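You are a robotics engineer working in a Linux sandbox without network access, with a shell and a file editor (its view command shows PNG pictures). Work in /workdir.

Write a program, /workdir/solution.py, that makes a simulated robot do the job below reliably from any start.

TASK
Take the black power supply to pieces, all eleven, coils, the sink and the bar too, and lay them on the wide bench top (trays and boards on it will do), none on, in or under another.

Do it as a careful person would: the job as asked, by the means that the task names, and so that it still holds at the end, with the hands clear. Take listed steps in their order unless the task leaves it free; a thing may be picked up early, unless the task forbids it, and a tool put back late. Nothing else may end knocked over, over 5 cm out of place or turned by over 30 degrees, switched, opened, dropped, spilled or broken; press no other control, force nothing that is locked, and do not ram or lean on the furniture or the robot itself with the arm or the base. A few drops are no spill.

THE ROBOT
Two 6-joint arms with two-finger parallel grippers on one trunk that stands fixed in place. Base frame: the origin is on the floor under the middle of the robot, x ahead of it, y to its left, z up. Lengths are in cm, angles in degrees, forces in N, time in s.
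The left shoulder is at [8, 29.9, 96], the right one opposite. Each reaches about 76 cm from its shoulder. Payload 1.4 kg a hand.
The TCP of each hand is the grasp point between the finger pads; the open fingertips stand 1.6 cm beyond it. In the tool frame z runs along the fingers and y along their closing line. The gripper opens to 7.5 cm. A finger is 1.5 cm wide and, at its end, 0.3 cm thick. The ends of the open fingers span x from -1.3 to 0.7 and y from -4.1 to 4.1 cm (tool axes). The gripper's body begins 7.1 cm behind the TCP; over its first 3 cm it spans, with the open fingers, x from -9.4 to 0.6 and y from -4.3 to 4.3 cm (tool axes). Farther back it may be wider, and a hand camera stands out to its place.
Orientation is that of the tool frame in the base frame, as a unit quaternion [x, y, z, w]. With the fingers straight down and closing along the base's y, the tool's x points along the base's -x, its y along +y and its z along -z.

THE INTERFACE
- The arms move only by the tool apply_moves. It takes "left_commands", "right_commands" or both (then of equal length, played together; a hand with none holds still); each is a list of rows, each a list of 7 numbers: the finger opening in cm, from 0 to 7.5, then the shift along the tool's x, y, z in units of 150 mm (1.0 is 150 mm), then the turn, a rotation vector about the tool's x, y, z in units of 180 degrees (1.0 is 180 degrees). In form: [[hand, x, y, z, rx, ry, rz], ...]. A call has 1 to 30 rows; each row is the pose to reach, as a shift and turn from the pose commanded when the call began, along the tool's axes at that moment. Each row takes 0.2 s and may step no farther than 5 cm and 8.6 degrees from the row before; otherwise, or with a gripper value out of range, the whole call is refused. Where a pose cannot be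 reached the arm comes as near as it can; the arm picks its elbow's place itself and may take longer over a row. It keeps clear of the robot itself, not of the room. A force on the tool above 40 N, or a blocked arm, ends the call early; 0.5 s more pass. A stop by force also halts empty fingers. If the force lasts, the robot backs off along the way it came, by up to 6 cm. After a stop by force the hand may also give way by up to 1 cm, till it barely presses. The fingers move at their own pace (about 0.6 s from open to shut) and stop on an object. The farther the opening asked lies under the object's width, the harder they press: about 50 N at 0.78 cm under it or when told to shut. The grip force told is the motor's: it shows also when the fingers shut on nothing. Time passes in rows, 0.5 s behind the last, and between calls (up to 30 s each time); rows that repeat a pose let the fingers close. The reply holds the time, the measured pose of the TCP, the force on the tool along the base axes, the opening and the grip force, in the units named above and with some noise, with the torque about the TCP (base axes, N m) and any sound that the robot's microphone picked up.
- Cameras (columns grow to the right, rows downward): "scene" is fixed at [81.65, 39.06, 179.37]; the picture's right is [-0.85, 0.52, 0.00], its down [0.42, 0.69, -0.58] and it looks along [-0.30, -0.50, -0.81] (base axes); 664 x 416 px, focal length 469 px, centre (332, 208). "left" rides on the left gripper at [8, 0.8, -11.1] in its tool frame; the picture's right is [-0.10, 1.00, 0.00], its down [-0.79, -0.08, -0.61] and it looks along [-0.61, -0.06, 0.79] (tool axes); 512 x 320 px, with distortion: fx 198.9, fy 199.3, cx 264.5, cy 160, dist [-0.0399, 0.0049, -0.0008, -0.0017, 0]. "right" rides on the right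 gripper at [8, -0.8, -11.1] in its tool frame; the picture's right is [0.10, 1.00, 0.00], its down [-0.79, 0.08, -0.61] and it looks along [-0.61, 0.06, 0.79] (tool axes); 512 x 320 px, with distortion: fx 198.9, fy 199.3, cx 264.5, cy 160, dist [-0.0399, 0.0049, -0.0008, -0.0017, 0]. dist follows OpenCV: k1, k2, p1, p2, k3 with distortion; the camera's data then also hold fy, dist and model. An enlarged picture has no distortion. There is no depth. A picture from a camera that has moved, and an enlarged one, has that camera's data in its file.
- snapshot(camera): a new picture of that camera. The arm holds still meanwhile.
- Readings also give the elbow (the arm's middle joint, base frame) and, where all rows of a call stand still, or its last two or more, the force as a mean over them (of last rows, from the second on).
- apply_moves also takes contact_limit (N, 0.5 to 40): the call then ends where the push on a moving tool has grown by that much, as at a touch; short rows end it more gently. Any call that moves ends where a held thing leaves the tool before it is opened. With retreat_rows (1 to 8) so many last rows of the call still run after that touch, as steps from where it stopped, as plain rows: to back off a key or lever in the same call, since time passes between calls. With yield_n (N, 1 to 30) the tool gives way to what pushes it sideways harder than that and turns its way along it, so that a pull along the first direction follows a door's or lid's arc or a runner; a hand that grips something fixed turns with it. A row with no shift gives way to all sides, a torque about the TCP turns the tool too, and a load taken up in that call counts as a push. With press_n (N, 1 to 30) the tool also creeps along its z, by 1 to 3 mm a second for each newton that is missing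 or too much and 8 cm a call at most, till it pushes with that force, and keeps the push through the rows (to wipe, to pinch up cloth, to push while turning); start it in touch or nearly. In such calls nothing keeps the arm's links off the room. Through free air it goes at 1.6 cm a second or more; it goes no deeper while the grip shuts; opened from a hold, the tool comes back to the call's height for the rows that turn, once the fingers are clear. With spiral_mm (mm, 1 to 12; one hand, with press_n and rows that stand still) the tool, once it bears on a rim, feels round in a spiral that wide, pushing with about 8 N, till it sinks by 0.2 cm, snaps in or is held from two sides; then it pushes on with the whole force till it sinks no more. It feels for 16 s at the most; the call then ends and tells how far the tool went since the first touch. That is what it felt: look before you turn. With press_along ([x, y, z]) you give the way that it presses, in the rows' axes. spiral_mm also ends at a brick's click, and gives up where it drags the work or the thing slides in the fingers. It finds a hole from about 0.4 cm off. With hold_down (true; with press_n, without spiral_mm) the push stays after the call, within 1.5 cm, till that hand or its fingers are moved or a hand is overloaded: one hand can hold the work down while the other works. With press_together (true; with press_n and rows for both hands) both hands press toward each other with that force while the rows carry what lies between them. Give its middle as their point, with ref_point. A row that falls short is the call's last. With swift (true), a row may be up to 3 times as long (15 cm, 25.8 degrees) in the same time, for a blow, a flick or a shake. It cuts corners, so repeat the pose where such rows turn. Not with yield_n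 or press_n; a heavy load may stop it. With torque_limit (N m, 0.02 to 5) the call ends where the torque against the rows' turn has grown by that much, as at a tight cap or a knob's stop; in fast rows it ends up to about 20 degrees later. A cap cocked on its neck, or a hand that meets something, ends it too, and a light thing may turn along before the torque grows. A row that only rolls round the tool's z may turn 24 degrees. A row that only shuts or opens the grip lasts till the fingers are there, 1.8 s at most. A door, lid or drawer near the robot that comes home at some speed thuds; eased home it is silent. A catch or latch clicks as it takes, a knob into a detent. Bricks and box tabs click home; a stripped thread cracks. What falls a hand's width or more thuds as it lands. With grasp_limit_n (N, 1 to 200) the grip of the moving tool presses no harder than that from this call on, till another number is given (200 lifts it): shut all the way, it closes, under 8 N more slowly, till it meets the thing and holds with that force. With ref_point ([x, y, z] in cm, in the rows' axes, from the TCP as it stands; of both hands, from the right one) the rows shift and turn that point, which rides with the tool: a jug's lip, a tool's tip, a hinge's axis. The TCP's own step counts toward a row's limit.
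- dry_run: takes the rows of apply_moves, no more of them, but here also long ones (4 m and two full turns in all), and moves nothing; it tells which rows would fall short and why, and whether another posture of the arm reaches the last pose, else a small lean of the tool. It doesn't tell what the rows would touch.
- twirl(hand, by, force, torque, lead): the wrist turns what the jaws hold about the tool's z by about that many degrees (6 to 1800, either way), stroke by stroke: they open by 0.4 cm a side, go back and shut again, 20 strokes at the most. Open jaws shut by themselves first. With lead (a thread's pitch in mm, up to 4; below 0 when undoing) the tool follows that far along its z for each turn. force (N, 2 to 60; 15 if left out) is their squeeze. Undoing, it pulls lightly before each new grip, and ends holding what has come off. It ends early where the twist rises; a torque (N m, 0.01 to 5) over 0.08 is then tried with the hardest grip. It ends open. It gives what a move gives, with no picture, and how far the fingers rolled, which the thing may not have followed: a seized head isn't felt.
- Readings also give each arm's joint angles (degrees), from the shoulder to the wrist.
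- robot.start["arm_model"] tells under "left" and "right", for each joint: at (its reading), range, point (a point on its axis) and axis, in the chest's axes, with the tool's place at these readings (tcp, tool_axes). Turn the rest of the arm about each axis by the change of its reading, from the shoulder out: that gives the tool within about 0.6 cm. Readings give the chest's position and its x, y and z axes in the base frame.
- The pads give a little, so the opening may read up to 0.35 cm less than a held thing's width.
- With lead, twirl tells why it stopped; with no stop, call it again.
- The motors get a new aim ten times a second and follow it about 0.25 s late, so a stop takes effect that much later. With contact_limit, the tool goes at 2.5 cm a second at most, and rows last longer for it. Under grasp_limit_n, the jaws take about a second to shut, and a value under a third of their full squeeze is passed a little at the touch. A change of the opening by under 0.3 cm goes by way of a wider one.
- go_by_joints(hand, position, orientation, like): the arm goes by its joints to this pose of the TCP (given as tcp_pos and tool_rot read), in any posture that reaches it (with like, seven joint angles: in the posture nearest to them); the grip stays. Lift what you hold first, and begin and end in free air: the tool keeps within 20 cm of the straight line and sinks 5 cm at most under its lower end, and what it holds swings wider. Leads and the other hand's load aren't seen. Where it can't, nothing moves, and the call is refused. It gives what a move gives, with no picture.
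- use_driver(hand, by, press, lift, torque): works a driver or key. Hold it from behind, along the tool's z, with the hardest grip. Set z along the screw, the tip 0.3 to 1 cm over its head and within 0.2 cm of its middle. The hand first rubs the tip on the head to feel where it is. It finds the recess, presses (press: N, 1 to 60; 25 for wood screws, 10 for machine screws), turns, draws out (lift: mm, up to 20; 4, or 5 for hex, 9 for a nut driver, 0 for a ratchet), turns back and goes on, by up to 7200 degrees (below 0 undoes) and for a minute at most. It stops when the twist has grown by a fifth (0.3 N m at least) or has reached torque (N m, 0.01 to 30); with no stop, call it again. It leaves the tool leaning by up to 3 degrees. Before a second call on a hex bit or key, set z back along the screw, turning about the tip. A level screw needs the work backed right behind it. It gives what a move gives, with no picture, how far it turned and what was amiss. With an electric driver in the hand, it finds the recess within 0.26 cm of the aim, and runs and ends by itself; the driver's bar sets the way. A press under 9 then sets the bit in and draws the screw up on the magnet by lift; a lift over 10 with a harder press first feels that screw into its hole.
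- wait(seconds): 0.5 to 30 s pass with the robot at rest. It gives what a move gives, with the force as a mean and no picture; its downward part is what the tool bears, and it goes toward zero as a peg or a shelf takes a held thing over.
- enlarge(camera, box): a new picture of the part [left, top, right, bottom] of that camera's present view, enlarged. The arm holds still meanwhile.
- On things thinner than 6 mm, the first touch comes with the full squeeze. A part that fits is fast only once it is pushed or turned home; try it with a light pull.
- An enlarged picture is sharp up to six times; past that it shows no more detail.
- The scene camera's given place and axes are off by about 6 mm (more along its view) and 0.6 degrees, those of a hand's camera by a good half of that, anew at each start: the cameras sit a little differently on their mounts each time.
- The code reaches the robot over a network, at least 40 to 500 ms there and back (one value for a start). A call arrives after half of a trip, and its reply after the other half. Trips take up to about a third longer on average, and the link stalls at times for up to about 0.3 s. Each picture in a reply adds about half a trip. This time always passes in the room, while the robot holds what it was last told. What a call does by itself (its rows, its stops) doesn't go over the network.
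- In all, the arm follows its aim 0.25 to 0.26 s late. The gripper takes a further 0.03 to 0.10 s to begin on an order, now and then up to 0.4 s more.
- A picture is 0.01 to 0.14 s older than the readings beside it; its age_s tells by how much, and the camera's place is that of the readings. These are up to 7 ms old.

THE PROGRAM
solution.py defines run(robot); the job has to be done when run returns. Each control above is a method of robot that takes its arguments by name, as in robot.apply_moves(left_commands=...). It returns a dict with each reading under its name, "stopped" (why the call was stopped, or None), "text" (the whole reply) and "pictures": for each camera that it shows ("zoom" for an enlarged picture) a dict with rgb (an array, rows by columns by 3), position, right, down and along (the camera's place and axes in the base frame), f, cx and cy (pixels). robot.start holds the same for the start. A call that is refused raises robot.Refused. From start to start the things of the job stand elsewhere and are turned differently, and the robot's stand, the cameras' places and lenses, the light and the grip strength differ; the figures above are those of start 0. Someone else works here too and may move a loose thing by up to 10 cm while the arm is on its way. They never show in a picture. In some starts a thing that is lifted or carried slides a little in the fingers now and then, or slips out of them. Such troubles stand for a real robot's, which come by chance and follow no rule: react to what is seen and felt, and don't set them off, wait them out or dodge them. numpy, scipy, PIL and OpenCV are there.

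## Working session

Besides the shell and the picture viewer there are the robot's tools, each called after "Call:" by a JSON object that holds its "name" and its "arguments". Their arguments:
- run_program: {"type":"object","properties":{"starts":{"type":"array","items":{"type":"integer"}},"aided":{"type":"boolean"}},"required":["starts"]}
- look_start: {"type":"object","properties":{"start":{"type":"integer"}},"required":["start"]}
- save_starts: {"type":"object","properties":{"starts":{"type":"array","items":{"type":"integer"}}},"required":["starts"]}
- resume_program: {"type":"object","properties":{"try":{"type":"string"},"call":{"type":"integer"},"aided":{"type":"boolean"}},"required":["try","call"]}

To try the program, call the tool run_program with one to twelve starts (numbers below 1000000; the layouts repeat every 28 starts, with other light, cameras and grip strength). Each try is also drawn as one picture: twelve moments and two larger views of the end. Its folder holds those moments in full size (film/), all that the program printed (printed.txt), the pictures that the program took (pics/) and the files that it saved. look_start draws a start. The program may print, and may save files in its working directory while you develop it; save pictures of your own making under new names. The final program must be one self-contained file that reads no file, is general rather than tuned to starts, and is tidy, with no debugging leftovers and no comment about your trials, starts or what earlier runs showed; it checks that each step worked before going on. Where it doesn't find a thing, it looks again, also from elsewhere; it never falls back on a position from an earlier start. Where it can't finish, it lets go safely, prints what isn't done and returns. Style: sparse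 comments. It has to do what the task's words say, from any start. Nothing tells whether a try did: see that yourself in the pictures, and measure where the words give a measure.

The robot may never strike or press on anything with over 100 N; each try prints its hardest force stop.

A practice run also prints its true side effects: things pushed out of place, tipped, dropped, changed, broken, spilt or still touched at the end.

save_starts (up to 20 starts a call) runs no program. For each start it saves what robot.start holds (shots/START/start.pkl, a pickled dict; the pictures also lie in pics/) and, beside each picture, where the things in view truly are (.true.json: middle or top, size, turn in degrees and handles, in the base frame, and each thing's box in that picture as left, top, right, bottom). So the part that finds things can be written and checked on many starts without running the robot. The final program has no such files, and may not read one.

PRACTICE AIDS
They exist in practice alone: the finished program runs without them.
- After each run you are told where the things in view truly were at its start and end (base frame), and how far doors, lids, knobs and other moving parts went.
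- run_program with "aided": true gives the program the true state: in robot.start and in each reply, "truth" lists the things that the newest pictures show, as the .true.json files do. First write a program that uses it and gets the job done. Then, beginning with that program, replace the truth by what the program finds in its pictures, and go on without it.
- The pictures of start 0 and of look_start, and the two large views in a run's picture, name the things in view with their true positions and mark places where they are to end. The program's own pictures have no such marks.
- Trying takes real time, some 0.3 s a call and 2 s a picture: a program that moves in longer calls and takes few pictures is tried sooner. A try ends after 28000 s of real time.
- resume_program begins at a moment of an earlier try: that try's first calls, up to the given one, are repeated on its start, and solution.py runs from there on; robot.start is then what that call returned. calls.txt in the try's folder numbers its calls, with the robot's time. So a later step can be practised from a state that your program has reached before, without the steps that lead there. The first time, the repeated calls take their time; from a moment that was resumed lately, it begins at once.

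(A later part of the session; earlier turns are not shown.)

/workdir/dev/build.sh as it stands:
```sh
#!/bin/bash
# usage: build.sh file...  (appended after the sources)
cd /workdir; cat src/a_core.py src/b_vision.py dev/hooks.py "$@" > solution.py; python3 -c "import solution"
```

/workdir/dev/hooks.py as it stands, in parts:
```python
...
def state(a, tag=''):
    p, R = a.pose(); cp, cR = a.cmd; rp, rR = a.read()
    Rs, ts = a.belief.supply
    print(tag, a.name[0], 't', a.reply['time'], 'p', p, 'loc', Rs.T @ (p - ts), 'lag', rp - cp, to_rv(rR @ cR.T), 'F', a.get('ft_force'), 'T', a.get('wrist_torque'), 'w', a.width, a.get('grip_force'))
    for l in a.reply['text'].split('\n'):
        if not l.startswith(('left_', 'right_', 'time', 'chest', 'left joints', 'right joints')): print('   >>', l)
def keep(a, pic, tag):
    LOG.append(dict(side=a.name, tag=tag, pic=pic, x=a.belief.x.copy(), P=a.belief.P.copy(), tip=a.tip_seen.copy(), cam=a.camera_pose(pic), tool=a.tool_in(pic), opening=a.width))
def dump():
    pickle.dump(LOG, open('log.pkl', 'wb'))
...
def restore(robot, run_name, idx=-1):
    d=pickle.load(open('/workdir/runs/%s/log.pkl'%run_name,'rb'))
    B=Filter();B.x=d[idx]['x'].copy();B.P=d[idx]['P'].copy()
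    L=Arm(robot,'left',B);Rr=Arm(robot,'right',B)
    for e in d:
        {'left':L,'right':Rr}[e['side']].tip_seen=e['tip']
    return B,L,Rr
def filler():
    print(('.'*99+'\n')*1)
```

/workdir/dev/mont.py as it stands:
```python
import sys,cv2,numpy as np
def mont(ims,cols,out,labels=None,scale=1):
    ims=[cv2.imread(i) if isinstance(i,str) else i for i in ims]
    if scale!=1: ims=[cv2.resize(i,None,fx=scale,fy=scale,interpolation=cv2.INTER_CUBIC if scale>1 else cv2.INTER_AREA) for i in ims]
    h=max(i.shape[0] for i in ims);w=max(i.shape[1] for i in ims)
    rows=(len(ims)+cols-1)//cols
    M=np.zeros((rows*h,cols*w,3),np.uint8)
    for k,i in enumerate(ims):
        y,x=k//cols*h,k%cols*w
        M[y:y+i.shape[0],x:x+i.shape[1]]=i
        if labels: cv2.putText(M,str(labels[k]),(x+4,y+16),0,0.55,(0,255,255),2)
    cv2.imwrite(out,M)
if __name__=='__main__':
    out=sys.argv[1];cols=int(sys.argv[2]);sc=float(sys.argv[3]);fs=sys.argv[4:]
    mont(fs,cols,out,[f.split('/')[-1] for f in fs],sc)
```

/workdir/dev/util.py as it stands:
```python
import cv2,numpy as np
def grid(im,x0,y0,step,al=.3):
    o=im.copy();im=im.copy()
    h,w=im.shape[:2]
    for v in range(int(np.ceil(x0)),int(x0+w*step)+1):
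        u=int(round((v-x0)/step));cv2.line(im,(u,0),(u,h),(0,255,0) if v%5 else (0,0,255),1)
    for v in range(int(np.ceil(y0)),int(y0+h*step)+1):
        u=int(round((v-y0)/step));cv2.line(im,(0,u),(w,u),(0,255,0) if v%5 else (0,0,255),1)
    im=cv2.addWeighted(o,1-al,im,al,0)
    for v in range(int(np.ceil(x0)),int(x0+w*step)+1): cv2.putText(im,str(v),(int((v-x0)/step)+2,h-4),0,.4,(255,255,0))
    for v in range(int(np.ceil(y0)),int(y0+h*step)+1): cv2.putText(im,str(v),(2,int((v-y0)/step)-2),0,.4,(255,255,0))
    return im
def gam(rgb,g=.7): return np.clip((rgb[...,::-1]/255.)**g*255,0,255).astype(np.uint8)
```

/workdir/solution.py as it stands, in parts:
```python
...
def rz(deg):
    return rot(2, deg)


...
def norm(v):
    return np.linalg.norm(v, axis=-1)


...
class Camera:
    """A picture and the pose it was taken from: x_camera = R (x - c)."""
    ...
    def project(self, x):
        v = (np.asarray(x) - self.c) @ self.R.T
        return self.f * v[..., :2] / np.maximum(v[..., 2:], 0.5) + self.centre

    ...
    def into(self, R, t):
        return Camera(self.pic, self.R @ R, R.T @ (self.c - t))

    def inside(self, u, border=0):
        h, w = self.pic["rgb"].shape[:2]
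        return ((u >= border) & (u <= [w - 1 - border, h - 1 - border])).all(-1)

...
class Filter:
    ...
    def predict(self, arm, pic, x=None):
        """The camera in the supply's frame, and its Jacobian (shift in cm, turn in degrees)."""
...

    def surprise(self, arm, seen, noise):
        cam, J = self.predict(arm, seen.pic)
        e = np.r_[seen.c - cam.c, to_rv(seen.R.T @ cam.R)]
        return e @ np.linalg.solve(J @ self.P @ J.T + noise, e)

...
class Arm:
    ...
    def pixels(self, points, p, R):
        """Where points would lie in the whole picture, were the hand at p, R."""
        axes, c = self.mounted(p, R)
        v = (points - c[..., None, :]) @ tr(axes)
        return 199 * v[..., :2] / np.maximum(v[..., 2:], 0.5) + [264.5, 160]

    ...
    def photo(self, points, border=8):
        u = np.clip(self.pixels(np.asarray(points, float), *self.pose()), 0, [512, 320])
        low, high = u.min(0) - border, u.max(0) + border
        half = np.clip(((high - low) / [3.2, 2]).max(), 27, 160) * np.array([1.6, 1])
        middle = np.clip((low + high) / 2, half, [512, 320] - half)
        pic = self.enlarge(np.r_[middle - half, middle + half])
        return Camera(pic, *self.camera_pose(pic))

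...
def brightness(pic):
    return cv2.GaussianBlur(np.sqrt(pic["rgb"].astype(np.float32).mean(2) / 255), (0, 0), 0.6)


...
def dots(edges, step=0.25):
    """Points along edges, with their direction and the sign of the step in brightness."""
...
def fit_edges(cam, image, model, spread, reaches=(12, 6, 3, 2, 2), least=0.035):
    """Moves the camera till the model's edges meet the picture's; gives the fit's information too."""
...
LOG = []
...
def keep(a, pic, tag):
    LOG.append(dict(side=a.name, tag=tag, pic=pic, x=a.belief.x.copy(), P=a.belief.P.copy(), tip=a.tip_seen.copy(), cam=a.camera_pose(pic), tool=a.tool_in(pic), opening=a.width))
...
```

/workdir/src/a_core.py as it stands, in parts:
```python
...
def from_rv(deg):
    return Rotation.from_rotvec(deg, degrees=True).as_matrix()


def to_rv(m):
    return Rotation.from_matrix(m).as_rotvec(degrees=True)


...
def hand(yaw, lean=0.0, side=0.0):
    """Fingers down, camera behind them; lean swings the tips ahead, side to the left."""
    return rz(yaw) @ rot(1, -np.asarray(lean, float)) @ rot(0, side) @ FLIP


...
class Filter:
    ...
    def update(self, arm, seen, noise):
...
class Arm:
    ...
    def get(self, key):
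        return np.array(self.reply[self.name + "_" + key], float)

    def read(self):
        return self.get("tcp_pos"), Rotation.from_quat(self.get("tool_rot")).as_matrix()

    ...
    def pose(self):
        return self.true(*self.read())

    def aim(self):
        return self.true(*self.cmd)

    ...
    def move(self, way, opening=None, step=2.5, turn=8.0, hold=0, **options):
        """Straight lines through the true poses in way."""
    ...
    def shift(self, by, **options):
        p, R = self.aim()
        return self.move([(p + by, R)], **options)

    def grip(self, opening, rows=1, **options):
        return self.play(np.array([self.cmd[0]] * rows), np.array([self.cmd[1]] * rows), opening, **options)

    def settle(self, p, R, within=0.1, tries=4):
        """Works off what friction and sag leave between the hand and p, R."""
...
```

View /workdir/viz/a.png

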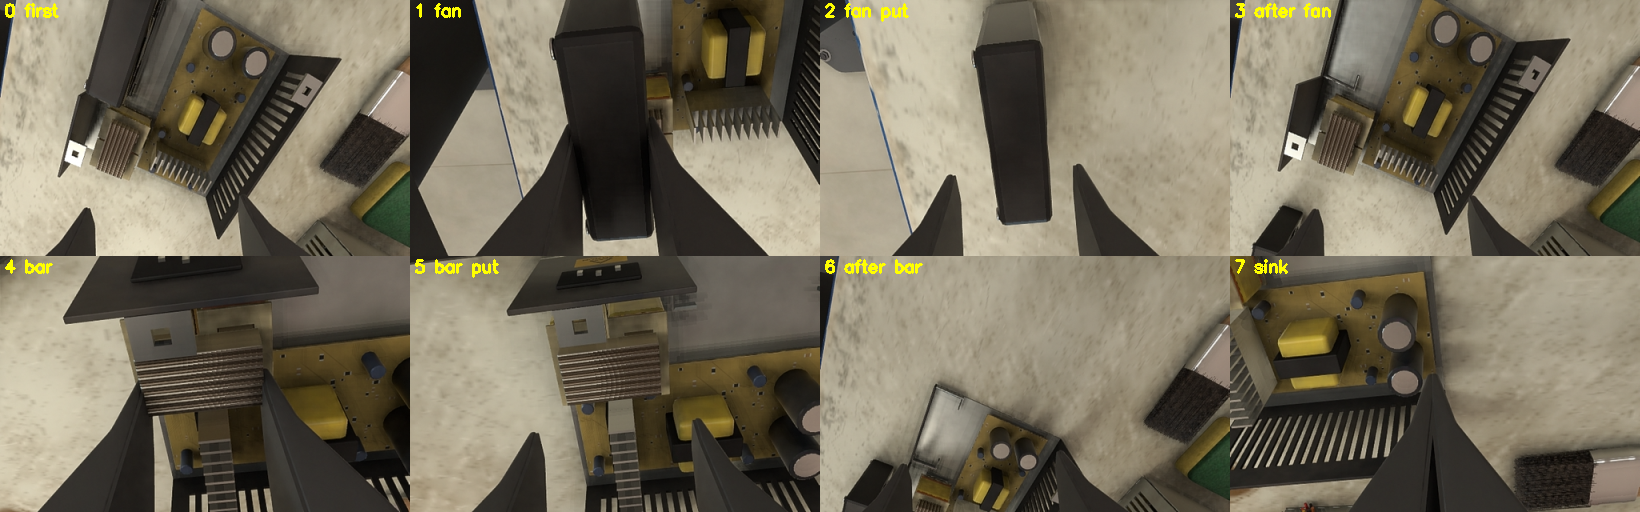

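```bash
cd /workdir && python3 - <<'E'
s=open('dev/hooks.py').read()
s=s.replace("""    for l in a.reply['text'].split('\\n'):
        if not l.startswith(('left_', 'right_', 'time', 'chest', 'left joints', 'right joints')): print('   >>', l)
""","")
s=s[:s.index('def filler')]
s+='''
class Spy:
    """Prints whatever a reply says beyond the readings."""
    def __init__(self, robot):
        self.r=robot;self.start=robot.start;self.Refused=robot.Refused;self.n=0;self.truth={}
        self.note(robot.start)
    def note(self,r):
        got={}
        for t in r.get('truth',[]): got.setdefault(t['name'],[]).append(t)
        self.truth.update(got)
    def __getattr__(self, k):
        f=getattr(self.r,k)
        def g(**kw):
            self.n+=1
            r=f(**kw);self.note(r)
            if k not in('enlarge','snapshot'):
                for l in r['text'].split('\\n'):
                    if l and not l.startswith(('left_', 'right_', 'time', 'chest', 'left joints', 'right joints')): print('   >>#%d'%self.n, l)
            return r
        return g
def filler():
    print(' '*2100)
NAMES={'black supply chassis':'ch','supply circuit board':'bo','comb heat sink':'si','dusty supply fan':'fan','leaved steel core':'core','taped choke coil':'coil','leaved steel bar':'bar'}
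def TT(robot,names=NAMES):
    print('      ',' '.join('%s %s %d %d;'%(NAMES.get(n,n),','.join('%.1f'%v for v in t['centre']),t['yaw'],t['tilt']) for n in names for t in robot.truth.get(n,[])))
def brief(a,tag=''):
    p, R = a.pose(); cp, cR = a.cmd; rp, rR = a.read()
    Rs, ts = a.belief.supply
    f=lambda v,n=1:','.join('%.*f'%(n,x) for x in v)
    print(tag,a.name[0],'#%d'%a.robot.n,'loc',f(Rs.T@(p-ts),2),'lag',f(Rs.T@(rp-cp)),'|',f(Rs.T@to_rv(rR@cR.T)),'F',f(Rs.T@a.get('ft_force')),'T',f(Rs.T@a.get('wrist_torque'),2),'w',a.width)
'''
open('dev/hooks.py','w').write(s)
E
cat > dev/x5.py <<'E'
DELTA=None
def sync(robot,B):
    t=robot.truth['black supply chassis'][0]
    B.x[42:]=np.r_[t['centre'][:2],t['yaw']]+DELTA
def hold(a,at,dyaw,opening):
    Rs,ts=a.belief.supply;R=hand(a.belief.x[44]+dyaw);p=Rs@at+ts
    a.move([(a.aim()[0]*[1,1,0]+[0,0,88],a.aim()[1]),(p*[1,1,0]+[0,0,88],R)],opening=opening,step=4,turn=16,swift=True)
    a.move([(p,R)],step=1,hold=2);a.settle(p,R,.1,2)
    a.grip(0,grasp_limit_n=200);brief(a,'shut')
    return a.aim()
def rock(a,p,R,pivot,axis,angles,dz=0):
    Rs,ts=a.belief.supply;c=Rs@pivot+ts
    for ang in angles:
        M=from_rv(Rs@np.array(axis)*ang)
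        a.move([(c+M@(p-c)+[0,0,dz],M@R)],turn=3,step=.5,hold=2);brief(a,'rock %d'%ang);TT(a.robot)
        if 'heard' in a.reply['text']: return True
def run(robot):
    global DELTA
    robot=Spy(robot);robot.start=robot.wait(seconds=0.5)
    B,L,Rr=restore(robot,'011_start26',3)
    for a,b in zip((L,Rr),restore(robot,'008_start26')[1:]): a.tip_seen=b.tip_seen
    DELTA=B.x[42:]-[37.6,15.7,-87];print(DELTA)
    try:
        sync(robot,B);TT(robot)
        print('BAR')
        p,R=hold(L,[4.3,-3.6,7.05],90,5.2)
        done=rock(L,p,R,[4.3,-3.6,5.3],[0,1,0],(4,8,12,0,-4,-8,-12,0),-2) or rock(L,p,R,[4.3,-3.6,5.3],[0,0,1],(6,12,18,0),-2) or rock(L,p,R,[4.3,-3.6,5.3],[1,0,0],(6,12,18,0),-1)
        L.move([(p,R)]);L.grip(5.2,2);L.shift([0,0,4]);TT(robot);sync(robot,B)
        print('SINK')
        p,R=hold(L,[4.2,2,5.9],90,2.6)
        done=rock(L,p,R,[4.2,2,1],[0,1,0],(4,8,12,0,-4,-8,-12,0),-1) or rock(L,p,R,[4.2,2,1],[0,0,1],(6,12,18,0),-2)
        for z in(1,2,3,4):
            L.move([(p+[0,0,z],R)],step=.5,hold=2);brief(L,'pull');TT(robot)
    finally: dump()
    filler()
E
bash dev/build.sh dev/x5.py
```

```text
(no output)
```

Call:
{"name": "resume_program", "arguments": {"try": "011_start26", "call": 153, "aided": true}}

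```text
start 26: the program ran to its end; ended at 346 s after 37 calls; force stops 0; side effects: st sink is still touched; picture: runs/012_start26/film.png
truly, at the start (base frame, cm): wide bench top top [45.0, -7.0, 76.0], turned -90.0 degrees; black supply chassis middle [37.7, 15.7, 80.1], turned -88.0 degrees; dusty supply fan middle [32.1, 18.5, 80.2], turned -88.0 degrees; black supply hood middle [37.7, 15.7, 81.4], turned -88.0 degrees; brass hood screw middle [43.7, 21.0, 84.9], turned -88.0 degrees; brass hood screw middle [31.7, 10.5, 84.9], turned -88.0 degrees; dust brush middle [55.0, 28.0, 76.8], turned -86.0 degrees; thumb screw middle [59.2, 10.0, 84.9], turned -90.0 degrees; sponge middle [64.5, 18.0, 77.6]; sleeved loom middle [63.9, 29.6, 76.8]; scrap scale tare button middle [55.4, 46.0, 77.9], slid to -0.0 (shut 0.0, open 0.2); supply rocker switch middle [67.4, 26.6, 80.6], turned to -11.0 degrees (shut -11.0, open 11.0); mended supply connector middle [62.5, 36.0, 76.5], turned 0.0 degrees; supply hood middle [65.0, 5.0, 80.4], turned -90.0 degrees; start bridge middle [62.5, 38.0, 76.5], turned 0.0 degrees; dead supply board middle [64.5, 5.0, 79.2], turned -90.0 degrees
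truly, at the end (base frame, cm): wide bench top top [45.0, -7.0, 76.0], turned -90.0 degrees; black supply chassis middle [37.5, 15.9, 81.6], turned -89.0 degrees; supply circuit board middle [39.5, 15.9, 80.1], turned -89.0 degrees; comb heat sink middle [39.6, 11.7, 80.9], turned -89.0 degrees; dusty supply fan middle [31.1, -3.1, 80.0], turned -88.0 degrees; taped choke coil middle [34.0, 12.7, 80.7], turned -89.0 degrees; taped choke coil middle [34.0, 10.2, 80.7], turned -89.0 degrees; leaved steel bar middle [34.0, 11.5, 83.4], turned -88.0 degrees; black supply hood middle [34.3, 37.5, 81.1], turned -90.0 degrees; thumb screw middle [59.2, 10.0, 84.9], turned -90.0 degrees; board screw middle [60.8, 10.2, 76.6], turned -90.0 degrees; dust brush middle [55.0, 28.0, 76.8], turned -86.0 degrees; supply hood middle [65.0, 5.0, 80.4], turned -90.0 degrees; sponge middle [64.5, 18.0, 77.6]; dead supply board middle [64.5, 5.0, 79.2], turned -90.0 degrees; dead power supply middle [64.5, 5.0, 80.1], turned -90.0 degrees
truly, parts that move: scrap scale tare button slides from 0 (shut) to 2 (open) mm: -0 at the start, -0 to -0 on the way, -0 at the end; supply rocker switch turns from -11 (shut) to 11 (open) degrees: -11 at the start, -11 to -11 on the way, -11 at the end
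 coil 34.0,12.7,80.0 -89 1; coil 34.0,10.2,80.1 -89 1; bar 34.0,11.5,82.7 -88 1;
pull l #37 loc 4.20,2.48,7.59 lag 0.0,0.5,-2.2 | 0.2,-0.2,0.4 F -0.2,0.4,-9.6 T 0.24,-0.25,0.02 w 1.08
       ch 37.5,15.9,81.6 -89 1; bo 39.5,15.9,80.1 -89 1; si 39.6,11.7,80.9 -89 0; fan 31.1,-3.1,80.0 -88 0; core 34.0,11.5,80.2 -89 1; coil 34.0,12.7,80.7 -89 1; coil 34.0,10.2,80.7 -89 1; bar 34.0,11.5,83.4 -88 1;
```

```bash
cd /workdir; cut -c1-220 runs/012_start26/printed.txt
```

```text
[-1.35  0.15 -0.69]
       ch 36.8,16.0,80.1 -87 0; bo 38.8,16.1,78.7 -87 0; si 39.0,11.9,79.4 -87 0; fan 31.1,-3.1,80.0 -88 0; core 33.4,11.6,78.8 -87 0; coil 33.4,12.8,79.3 -87 0; coil 33.5,10.3,79.3 -87 0; bar 33.4,11.6,81.9 -87 0;
BAR
shut l #6 loc 4.19,-3.68,6.93 lag -0.0,0.0,0.2 | 0.5,0.0,0.1 F 0.0,-2.2,-0.2 T 0.39,-0.19,-0.04 w 3.79
rock 4 l #7 loc 4.53,-3.71,6.81 lag 0.2,0.0,2.1 | -0.0,-2.3,-0.2 F -3.1,-1.9,10.0 T 0.22,-0.58,0.02 w 3.79
       ch 36.9,15.9,80.3 -87 1; bo 38.9,16.1,78.9 -87 1; si 39.0,11.8,79.4 -87 1; fan 31.1,-3.1,80.0 -88 0; core 33.5,11.5,78.8 -87 1; coil 33.4,12.7,79.4 -87 1; coil 33.5,10.2,79.3 -87 1; bar 33.5,11.4,82.0 -87 1;
rock 8 l #8 loc 4.87,-3.67,6.97 lag 0.4,0.1,2.3 | -0.1,-3.1,-0.2 F -2.6,-2.3,10.2 T 0.23,-0.60,0.00 w 3.79
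       ch 36.9,15.7,80.7 -87 4; bo 38.9,15.9,79.2 -87 4; si 39.1,11.7,79.6 -87 4; fan 31.1,-3.1,80.0 -88 0; core 33.5,11.3,79.0 -87 4; coil 33.4,12.6,79.6 -87 4; coil 33.5,10.1,79.4 -87 4; bar 33.5,11.1,82.1 -87 4;
rock 12 l #9 loc 5.30,-3.68,7.11 lag 0.8,0.1,2.4 | -0.2,-3.6,-0.1 F -2.5,-2.0,12.2 T 0.19,-0.62,0.03 w 3.79
       ch 36.9,15.4,81.1 -87 8; bo 38.9,15.7,79.6 -87 8; si 39.1,11.4,79.8 -87 8; fan 31.1,-3.1,80.0 -88 0; core 33.5,11.2,79.1 -87 8; coil 33.4,12.3,79.8 -87 8; coil 33.5,9.8,79.5 -87 8; bar 33.5,10.7,82.3 -87 8;
rock 0 l #10 loc 4.27,-3.61,6.75 lag 0.0,0.1,2.0 | 0.3,-0.2,0.2 F 2.1,2.0,12.0 T -0.24,0.64,-0.07 w 3.79
       ch 36.9,16.0,80.1 -87 0; bo 38.9,16.1,78.7 -87 0; si 39.0,11.9,79.4 -87 0; fan 31.1,-3.1,80.0 -88 0; core 33.5,11.5,78.8 -87 0; coil 33.4,12.8,79.3 -87 0; coil 33.5,10.3,79.3 -87 0; bar 33.5,11.6,81.9 -87 0;
rock -4 l #11 loc 4.17,-3.60,6.66 lag 0.1,0.1,1.9 | 0.9,1.2,0.4 F 3.7,0.3,12.2 T -0.14,1.21,0.00 w 3.81
       ch 36.9,16.0,80.1 -87 0; bo 38.9,16.1,78.7 -87 0; si 39.0,11.9,79.4 -87 0; fan 31.1,-3.1,80.0 -88 0; core 33.5,11.6,78.8 -87 0; coil 33.4,12.8,79.3 -87 0; coil 33.5,10.3,79.3 -87 0; bar 33.5,11.6,81.9 -87 0;
rock -8 l #12 loc 4.09,-3.58,6.66 lag 0.1,0.1,1.9 | 1.0,1.8,0.5 F 4.6,0.0,14.7 T 0.00,1.55,-0.04 w 3.86
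       ch 36.9,16.0,80.1 -87 0; bo 38.9,16.1,78.7 -87 0; si 39.0,11.9,79.4 -87 0; fan 31.1,-3.1,80.0 -88 0; core 33.5,11.6,78.8 -87 0; coil 33.4,12.8,79.3 -87 0; coil 33.5,10.3,79.3 -87 0; bar 33.5,11.6,81.9 -87 0;
   >>#13 heard: pop
rock -12 l #13 loc 4.02,-3.64,6.83 lag 0.1,0.1,2.1 | 0.0,-0.4,0.5 F -1.5,0.4,14.3 T -0.05,0.37,0.00 w 3.86
       ch 36.9,16.0,80.1 -87 0; bo 38.9,16.1,78.7 -87 0; si 39.0,11.9,79.4 -87 0; fan 31.1,-3.1,80.0 -88 0; core 33.5,11.6,78.8 -87 0; coil 33.4,12.8,79.3 -87 0; coil 33.5,10.3,79.3 -87 0; bar 33.5,11.7,82.1 -87 6;
   >>#14 heard: snap
       ch 36.9,15.9,80.1 -88 0; bo 38.9,16.0,78.7 -88 0; si 39.1,11.8,79.4 -88 0; fan 31.1,-3.1,80.0 -88 0; core 33.5,11.5,78.8 -88 0; coil 33.4,12.7,79.3 -88 0; coil 33.5,10.2,79.3 -88 0; bar 33.5,11.5,81.9 -87 0;
SINK
shut l #21 loc 4.18,2.13,5.96 lag 0.0,0.1,0.2 | 0.5,0.1,0.5 F -0.2,0.2,0.7 T -0.00,-0.03,0.12 w 1.1
rock 4 l #22 loc 4.43,2.09,5.95 lag -0.1,0.1,1.2 | 0.2,-1.7,0.7 F -3.1,-2.4,3.7 T 0.14,-0.46,0.12 w 1.1
       ch 36.9,15.8,80.3 -88 1; bo 38.9,15.9,78.9 -88 1; si 39.1,11.7,79.4 -88 1; fan 31.1,-3.1,80.0 -88 0; core 33.5,11.4,78.8 -88 1; coil 33.4,12.6,79.4 -88 1; coil 33.5,10.1,79.3 -88 1; bar 33.5,11.3,82.0 -88 1;
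rock 8 l #23 loc 4.89,2.12,6.14 lag 0.0,0.2,1.4 | 0.1,-1.6,0.8 F -1.2,-0.3,5.7 T 0.06,-0.52,0.10 w 1.1
       ch 36.9,15.5,80.8 -88 5; bo 38.9,15.7,79.3 -88 5; si 39.1,11.4,79.6 -88 5; fan 31.1,-3.1,80.0 -88 0; core 33.5,11.2,79.0 -88 5; coil 33.4,12.4,79.6 -88 5; coil 33.5,9.9,79.4 -88 5; bar 33.5,10.9,82.2 -88 5;
rock 12 l #24 loc 5.28,2.09,6.29 lag 0.1,0.1,1.7 | 0.3,-2.2,0.7 F -1.9,0.6,5.7 T -0.24,-0.48,0.07 w 1.1
       ch 37.0,15.2,81.2 -88 8; bo 38.9,15.4,79.7 -88 8; si 39.1,11.2,79.8 -88 9; fan 31.1,-3.1,80.0 -88 0; core 33.5,11.0,79.2 -88 8; coil 33.5,12.2,79.8 -88 8; coil 33.5,9.7,79.5 -88 8; bar 33.5,10.5,82.3 -88 8;
rock 0 l #25 loc 4.23,2.15,5.89 lag 0.0,0.2,1.1 | 0.4,-0.1,0.9 F 0.3,1.5,3.9 T -0.19,0.11,0.09 w 1.09
       ch 36.9,15.8,80.1 -88 0; bo 38.9,15.9,78.7 -88 0; si 39.1,11.7,79.4 -88 0; fan 31.1,-3.1,80.0 -88 0; core 33.5,11.4,78.8 -88 0; coil 33.4,12.7,79.3 -88 0; coil 33.5,10.2,79.3 -88 0; bar 33.5,11.4,81.9 -88 0;
rock -4 l #26 loc 4.08,2.18,5.83 lag 0.2,0.2,1.1 | 1.1,0.8,1.1 F 3.4,1.5,5.8 T -0.15,0.84,0.12 w 1.17
       ch 36.9,15.8,80.1 -88 0; bo 38.9,15.9,78.7 -88 0; si 39.1,11.7,79.4 -88 0; fan 31.1,-3.1,80.0 -88 0; core 33.5,11.4,78.8 -88 0; coil 33.4,12.7,79.3 -88 0; coil 33.5,10.2,79.3 -88 0; bar 33.5,11.4,81.9 -88 0;
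rock -8 l #27 loc 4.01,2.22,5.81 lag 0.5,0.2,1.1 | 1.1,0.7,1.0 F 4.4,-0.9,5.1 T 0.15,0.93,0.11 w 1.22
       ch 36.9,15.8,80.1 -88 0; bo 38.9,15.9,78.7 -88 0; si 39.1,11.7,79.4 -88 0; fan 31.1,-3.1,80.0 -88 0; core 33.5,11.4,78.8 -88 0; coil 33.4,12.7,79.3 -88 0; coil 33.5,10.2,79.3 -88 0; bar 33.5,11.4,81.9 -88 0;
rock -12 l #28 loc 3.91,2.22,5.73 lag 0.8,0.2,1.1 | 1.1,0.7,1.0 F 5.0,-0.6,5.6 T 0.08,0.98,0.11 w 1.34
       ch 36.9,15.9,80.1 -88 0; bo 38.9,15.9,78.7 -88 0; si 39.1,11.7,79.4 -88 0; fan 31.1,-3.1,80.0 -88 0; core 33.5,11.4,78.8 -88 0; coil 33.4,12.7,79.3 -88 0; coil 33.5,10.2,79.3 -88 0; bar 33.5,11.4,81.9 -88 0;
rock 0 l #29 loc 4.26,2.10,5.82 lag 0.1,0.1,1.1 | 0.6,-1.0,0.5 F -1.5,-0.9,3.7 T -0.02,0.04,0.12 w 1.09
       ch 36.9,15.9,80.1 -88 0; bo 38.9,15.9,78.7 -88 0; si 39.1,11.7,79.4 -88 0; fan 31.1,-3.1,80.0 -88 0; core 33.5,11.5,78.8 -88 0; coil 33.4,12.7,79.3 -88 0; coil 33.5,10.2,79.3 -88 0; bar 33.5,11.5,81.9 -88 0;
rock 6 l #30 loc 4.18,2.21,5.77 lag -0.0,0.2,2.0 | 0.9,-0.5,-3.9 F 0.4,0.2,10.7 T 0.10,0.24,-0.53 w 1.09
       ch 36.9,15.9,80.1 -88 0; bo 38.9,15.9,78.7 -88 0; si 39.1,11.7,79.4 -88 0; fan 31.1,-3.1,80.0 -88 0; core 33.5,11.5,78.8 -88 0; coil 33.4,12.7,79.3 -88 0; coil 33.5,10.2,79.3 -88 0; bar 33.5,11.5,81.9 -88 0;
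rock 12 l #31 loc 4.36,2.11,5.74 lag 0.2,0.1,2.0 | 1.1,-0.5,-4.0 F -0.4,-0.6,8.3 T -0.39,0.42,-0.54 w 1.09
       ch 36.5,15.4,80.1 -83 0; bo 38.4,15.7,78.7 -83 0; si 39.0,11.5,79.4 -83 0; fan 31.1,-3.1,80.0 -88 0; core 33.4,10.7,78.8 -83 0; coil 33.3,11.9,79.3 -83 0; coil 33.6,9.4,79.3 -83 0; bar 33.4,10.7,81.9 -82 0;
rock 18 l #32 loc 4.45,2.19,5.73 lag 0.3,0.2,2.0 | 1.3,-0.4,-3.7 F 1.5,1.5,8.9 T -0.11,0.39,-0.55 w 1.09
       ch 36.1,15.0,80.1 -76 0; bo 38.1,15.5,78.7 -76 0; si 39.0,11.4,79.4 -76 0; fan 31.1,-3.1,80.0 -88 0; core 33.6,10.0,78.8 -76 0; coil 33.3,11.2,79.3 -76 0; coil 33.9,8.7,79.3 -76 0; bar 33.6,10.0,81.9 -76 0;
rock 0 l #33 loc 4.20,2.27,5.77 lag -0.0,0.3,2.0 | 0.5,-0.9,3.6 F 0.2,-0.3,8.4 T -0.03,0.16,0.47 w 1.09
       ch 36.9,15.8,80.1 -84 0; bo 38.8,16.0,78.7 -84 0; si 39.3,11.8,79.4 -84 0; fan 31.1,-3.1,80.0 -88 0; core 33.7,11.2,78.8 -84 0; coil 33.6,12.4,79.3 -84 0; coil 33.8,9.9,79.3 -84 0; bar 33.7,11.2,81.9 -84 0;
pull l #34 loc 4.08,2.03,6.00 lag -0.1,0.1,-0.8 | 0.2,-0.5,1.6 F 0.0,-2.2,-6.8 T 0.07,-0.07,0.11 w 1.09
       ch 36.9,16.0,80.2 -87 0; bo 38.9,16.1,78.7 -87 0; si 39.1,11.9,79.4 -87 0; fan 31.1,-3.1,80.0 -88 0; core 33.6,11.5,78.8 -87 0; coil 33.5,12.8,79.3 -87 0; coil 33.6,10.3,79.3 -87 0; bar 33.6,11.5,81.9 -87 0;
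pull l #35 loc 4.24,2.55,6.45 lag 0.1,0.6,-1.3 | 1.1,-0.7,0.7 F -0.3,-1.6,-9.8 T 0.23,-0.26,0.05 w 1.08
       ch 37.6,15.9,80.4 -88 2; bo 39.6,15.9,79.0 -88 2; si 39.7,11.7,79.8 -88 1; fan 31.1,-3.1,80.0 -88 0; core 34.1,11.4,79.0 -88 2; coil 34.1,12.7,79.5 -88 2; coil 34.2,10.2,79.6 -88 2; bar 34.1,11.5,82.2 -88 2;
pull l #36 loc 4.23,2.44,6.92 lag 0.1,0.5,-1.8 | 0.5,-0.4,0.4 F -0.2,0.0,-8.7 T 0.23,-0.23,0.01 w 1.08
       ch 37.5,15.9,80.9 -89 1; bo 39.5,15.9,79.5 -89 1; si 39.6,11.7,80.2 -89 1; fan 31.1,-3.1,80.0 -88 0; core 34.0,11.5,79.5 -89 1; coil 34.0,12.7,80.0 -89 1; coil 34.0,10.2,80.1 -89 1; bar 34.0,11.5,82.7 -88 1;
pull l #37 loc 4.20,2.48,7.59 lag 0.0,0.5,-2.2 | 0.2,-0.2,0.4 F -0.2,0.4,-9.6 T 0.24,-0.25,0.02 w 1.08
       ch 37.5,15.9,81.6 -89 1; bo 39.5,15.9,80.1 -89 1; si 39.6,11.7,80.9 -89 0; fan 31.1,-3.1,80.0 -88 0; core 34.0,11.5,80.2 -89 1; coil 34.0,12.7,80.7 -89 1; coil 34.0,10.2,80.7 -89 1; bar 34.0,11.5,83.4 -88 1;
                                                                                                                                                                                                                            
```

```bash
cd /workdir && cat > dev/m2.py <<'E'
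import sys;sys.path.insert(0,'/workdir');sys.path.insert(0,'/workdir/dev')
from solution import *
from mont import mont
from util import *
BOX=dict(floor=(-7.25,7.25,-7,7,0,.2),back=(-7.25,7.25,6.8,7,0,8.25),front=(1.1,7.25,-7,-6.8,0,8.25),sill=(-7.25,1.1,-7,-6.8,0,1.0),
 tab1=(4.2,5.8,-6.8,-5.6,8.05,8.25),tab2=(-5.8,-4.2,5.6,6.8,8.05,8.25),board=(-6.8,6.8,-1.4,5.4,.84,1),
 iron=(-1.7,1.7,1.4,2.6,1,4.1),wind=(-1.3,1.3,.4,3.6,1.4,3.7),cap1=(-6,-4.2,-.3,1.5,1,4.55),cap2=(-6,-4.2,2.5,4.3,1,4.55),
 fan=(-7,1,-6.7,-4.3,.2,8.2),sink=(3.6,4.8,-.6,4.6,1,5.8),coil1=(1.85,4.25,-5.4,-1.8,1.4,5.1),coil2=(4.35,6.75,-5.4,-1.8,1.4,5.1),bar=(2.35,6.25,-4.7,-2.5,5.1,6.5))
def silhouette(box,c):
    b=np.reshape(box,(3,2));out=[]
    faces=np.c_[c<b[:,0],c>b[:,1]]
    for k in range(3):
        i,j=(k+1)%3,(k+2)%3
        for s in(0,1):
            for t in(0,1):
                if faces[i,s]!=faces[j,t]:
                    e=np.zeros((2,3));e[:,k]=b[k];e[:,i]=b[i,s];e[:,j]=b[j,t];out.append((e[0],e[1],0))
    return out
def hidden(points,c,boxes):
    b=np.reshape(boxes,(-1,1,3,2))+[.03,-.03]
    t=(b-points[:,:,None])/(c-points+1e-9)[:,:,None]
    return (np.maximum(t.min(-1).max(-1),0)<t.max(-1).min(-1)).any(0)
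def ring(x,y,z,r,n=14):
    a=np.linspace(0,2*np.pi,n+1);p=np.c_[x+r*np.cos(a),y+r*np.sin(a),z+0*a]
    return [(p[i],p[i+1],0) for i in range(n)]
def model(c,names):
    e=sum((silhouette(BOX[n],c) for n in names if n[:3]!='cap'),[])+ring(-5.1,.6,4.6,.73)+ring(-5.1,3.4,4.6,.73)
    m=dots(e);k=~hidden(m[0],c,[BOX[n] for n in names])
    return tuple(v[k] for v in m)
if __name__=='__main__':
    ims=[];lab=[]
    for run,idx in (('008_start26',(15,18,21,24)),('008_start27',(15,18)),('010_start26',(4,5,6)),('011_start26',(3,4,5))):
      d=pickle.load(open(f'runs/{run}/log.pkl','rb'))
      for i in idx:
        e=d[i];x=e['x'];cam=Camera(e['pic'],*e['cam']).into(rz(x[44]),np.r_[x[42:44],76])
        names=[n for n in BOX if not(n=='fan' and run[:3]=='011')]
        g=brightness(e['pic'])
        if run[:3]=='011':
            cam=cam.into(np.eye(3),np.array([.2,-.8,0]))
        m=model(cam.c,names)
        seen,ok,info=fit_edges(cam,g,m,np.diag([.5,.5,.5,1,1,1.])**2,reaches=(8,5,3,2,2))
        im=cv2.resize(gam(e['pic']['rgb']),None,fx=1.25,fy=1.25)
        for u,o in zip(seen.project(m[0]),ok): cv2.circle(im,tuple(((u+.5)*1.25-.5).round().astype(int).tolist()),1,(0,255,0) if o else (0,0,255),-1)
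        ims.append(im);lab.append(f'{run[:3]} {i} {ok.sum()}/{len(ok)}')
    mont(ims,3,'viz/a.png',lab)
E
python3 dev/m2.py
```

```text
(no output)
```

View /workdir/viz/a.png

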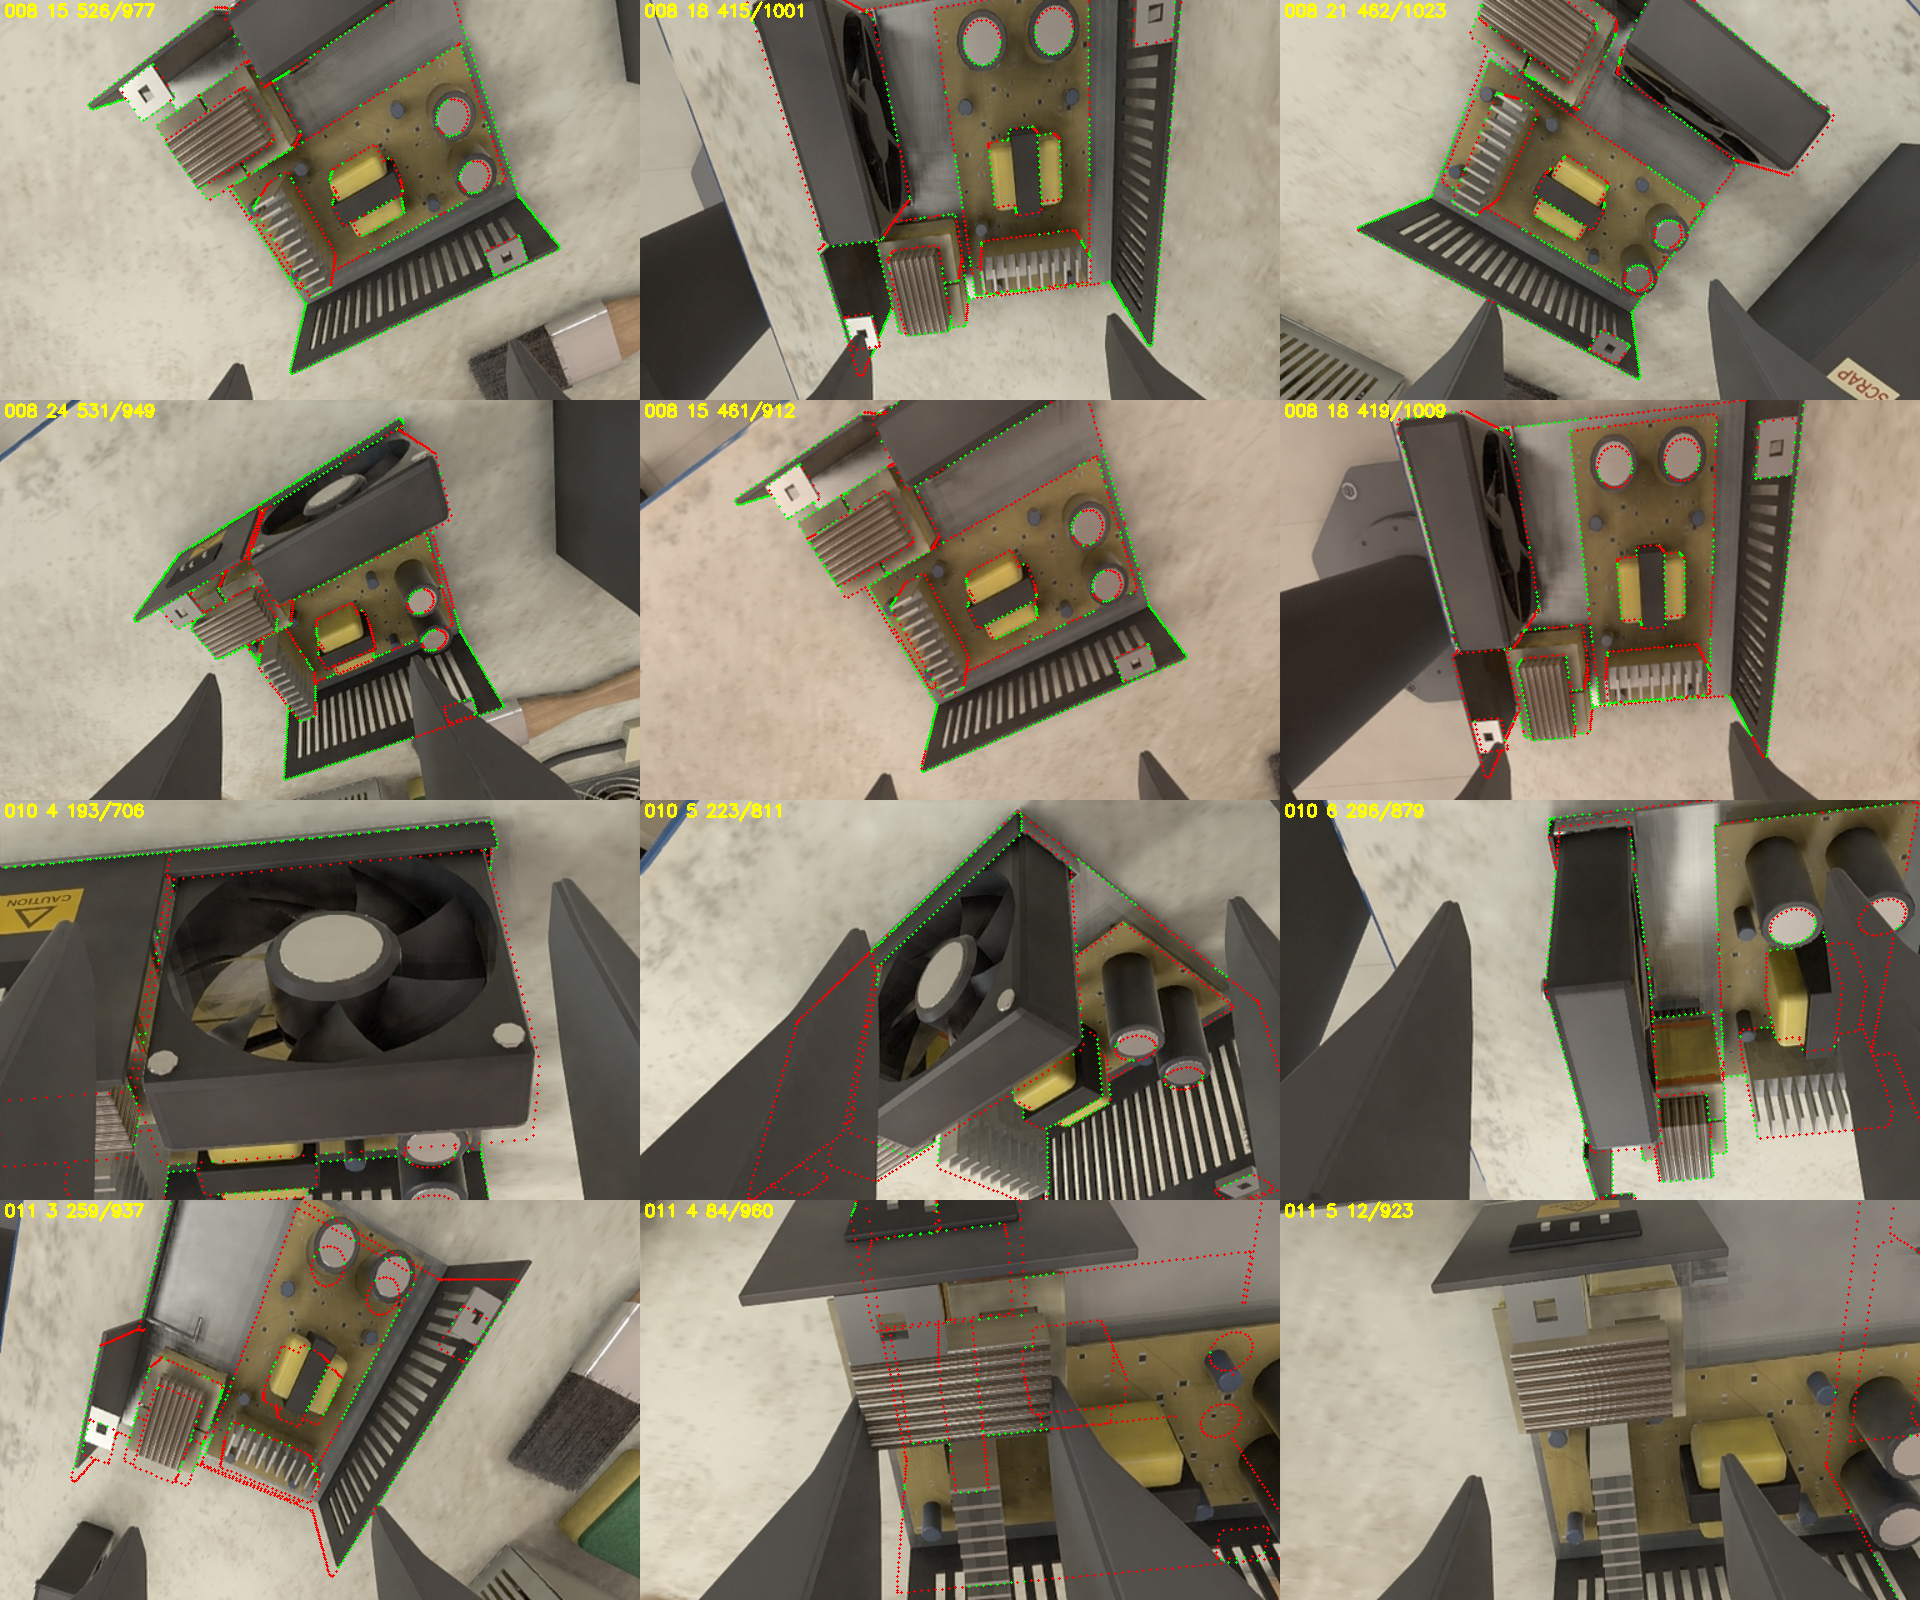

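```bash
cd /workdir && cat > dev/inner.py <<'E'


BOX=dict(floor=(-7.25,7.25,-7,7,0,.2),back=(-7.25,7.25,6.8,7,0,8.25),front=(1.1,7.25,-7,-6.8,0,8.25),sill=(-7.25,1.1,-7,-6.8,0,1.0),
 tab1=(4.2,5.8,-6.8,-5.6,8.05,8.25),tab2=(-5.8,-4.2,5.6,6.8,8.05,8.25),board=(-6.8,6.8,-1.4,5.4,.84,1),
 iron=(-1.7,1.7,1.4,2.6,1,4.1),wind=(-1.3,1.3,.4,3.6,1.4,3.7),cap1=(-6,-4.2,-.3,1.5,1,4.35),cap2=(-6,-4.2,2.5,4.3,1,4.35),
 fan=(-6.9,.9,-6.65,-4.35,.2,8.15),sink=(3.6,4.8,-.6,4.6,1,5.8),coil1=(1.85,4.25,-5.4,-1.8,1.4,5.1),coil2=(4.35,6.75,-5.4,-1.8,1.4,5.1),bar=(2.35,6.25,-4.7,-2.5,5.1,6.5))
def silhouette(box,c):
    b=np.reshape(box,(3,2));out=[]
    faces=np.c_[c<b[:,0],c>b[:,1]]
    for k in range(3):
        i,j=(k+1)%3,(k+2)%3
        for s in(0,1):
            for t in(0,1):
                if faces[i,s]!=faces[j,t]:
                    e=np.zeros((2,3));e[:,k]=b[k];e[:,i]=b[i,s];e[:,j]=b[j,t];out.append((e[0],e[1],0))
    return out
def hidden(points,c,boxes):
    b=np.reshape(boxes,(-1,1,3,2))+[.03,-.03]
    t=(b-points[:,:,None])/(c-points+1e-9)[:,:,None]
    return (np.maximum(t.min(-1).max(-1),0)<t.max(-1).min(-1)).any(0)
def ring(x,y,z,r,n=14):
    a=np.linspace(0,2*np.pi,n+1);p=np.c_[x+r*np.cos(a),y+r*np.sin(a),z+0*a]
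    return [(p[i],p[i+1],0) for i in range(n)]
def model(c,names,step=.25):
    e=sum((silhouette(BOX[n],c) for n in names if n[:3]!='cap'),[])
    if 'cap1' in names: e+=ring(-5.1,.6,4.4,.75)+ring(-5.1,3.4,4.4,.75)
    m=dots(e,step);k=~hidden(m[0],c,[BOX[n] for n in names])
    return tuple(v[k] for v in m)
def edge_maps(pic,px):
    """Strength of edges in eight directions, spread by px pixels."""
    rgb=cv2.GaussianBlur(np.sqrt(pic['rgb'].astype(np.float32)/255),(0,0),1.0)
    gx,gy=cv2.Sobel(rgb,-1,1,0)/8,cv2.Sobel(rgb,-1,0,1)/8
    k=np.argmax(gx**2+gy**2,2)[...,None];gx,gy=(np.take_along_axis(g,k,2)[...,0] for g in(gx,gy))
    mag=np.clip((np.hypot(gx,gy)-.008)/.02,0,1);ang=np.arctan2(gy,gx)
    n=2*int(px)+1;maps=[]
    for a in np.arange(8)*np.pi/8:
        e=(mag*np.clip(np.cos(2*(ang-a))*4-3,0,1)).astype(np.float32)
        e=cv2.blur(e,(3,3))
        maps.append(cv2.blur(cv2.dilate(e,np.ones((n,n))),(n,n)))
    maps=np.array(maps)
    return maps-.5*maps.mean(0)
def match_edges(cam,names,reach,turns,step,lifts=(0,)):
    px=step*cam.f/norm(cam.c-[0,0,4])/2
    maps=edge_maps(cam.pic,max(1,px));h,w=maps.shape[1:]
    g=np.arange(-reach,reach+1e-6,step);shifts=np.stack(np.meshgrid(g,g,lifts),-1).reshape(-1,3)
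    best=(-9,cam)
    for turn in turns:
        c=cam.into(rz(turn),np.zeros(3));p,d,_=model(c.c,names,.8)
        t=c.project(p+.05*d)-c.project(p);k=np.round((np.arctan2(t[:,1],t[:,0])+np.pi/2)/np.pi*8).astype(int)%8
        v=((p-c.c)@c.R.T).astype(np.float32)+(shifts@c.R.T).astype(np.float32)[:,None]
        u=c.f*v[...,:2]/np.maximum(v[...,2:],.5)+c.centre
        ok=c.inside(u);u=np.where(ok[...,None],u+.5,0).astype(np.int32)
        s=np.where(ok,maps[k,u[...,1],u[...,0]],.1).mean(1);i=s.argmax()
        if s[i]>best[0]: best=s[i],c.into(np.eye(3),shifts[i])
    return best
CORNERS=np.array([(x,y,z) for x in(-7.3,7.3) for y in(-7,7) for z in(0,8.3)])
def look_in(a,names,reach=2,turns=(-4,0,4),lifts=(0,),tag='in'):
    B=a.belief;Rs,ts=B.supply
    pic=a.photo(CORNERS@Rs.T+ts,6+6*reach).pic
    cam,J=B.predict(a,pic);g=brightness(pic)
    sc,c1=match_edges(cam,names,reach,turns,.4,lifts)
    seen,ok,info=fit_edges(c1,g,model(c1.c,names),np.diag([1,1,1,3,3,3.])**2,reaches=(8,5,3,2,2))
    noise=np.linalg.inv(info+1e-3*np.eye(6))
    print('look',a.name[0],round(float(sc),2),ok.sum(),len(ok),'surprise',round(B.surprise(a,seen,noise),1),seen.c-cam.c,to_rv(seen.R.T@cam.R))
    if ok.mean()>.25: B.update(a,seen,noise)
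    keep(a,pic,tag);LOG[-1]['seen']=(seen.R,seen.c);LOG[-1]['names']=list(names)
E
cat > dev/m3.py <<'E'
import sys,time;sys.path.insert(0,'/workdir');sys.path.insert(0,'/workdir/dev')
from solution import *
from mont import mont
from util import *
ims=[];lab=[]
for run,idx in (('008_start26',(15,18,24)),('009_start26',(3,6,9)),('011_start26',(3,6,9))):
      d=pickle.load(open(f'runs/{run}/log.pkl','rb'))
      for i in idx:
        e=d[i];x=e['x'];cam=Camera(e['pic'],*e['cam']).into(rz(x[44]),np.r_[x[42:44],76])
        names=[n for n in BOX if not(n=='fan' and run[:3]=='011')]
        g=brightness(e['pic']);t=time.time()
        sc,c1=match_edges(cam,names,14 if i in(6,9) and run[:3]=='011' else 4,(-8,-4,0,4,8),.4,(-1,0,1) if run[:3]=='009' else (0,));t=time.time()-t
        m=model(c1.c,names)
        seen,ok,info=fit_edges(c1,g,m,np.diag([1,1,1,3,3,3.])**2,reaches=(8,5,3,2,2))
        im=cv2.resize(gam(e['pic']['rgb']),None,fx=1.1,fy=1.1)
        for u,o in zip(seen.project(m[0]),ok): cv2.circle(im,tuple(((u+.5)*1.1-.5).round().astype(int).tolist()),1,(0,255,0) if o else (0,0,255),-1)
        ims.append(im);lab.append(f'{run[:3]} {i} {sc:.2f} {ok.sum()}/{len(ok)} {t:.1f}s')
mont(ims,3,'viz/a.png',lab)
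E
bash dev/build.sh dev/inner.py && python3 dev/m3.py
```

```text
(no output)
```

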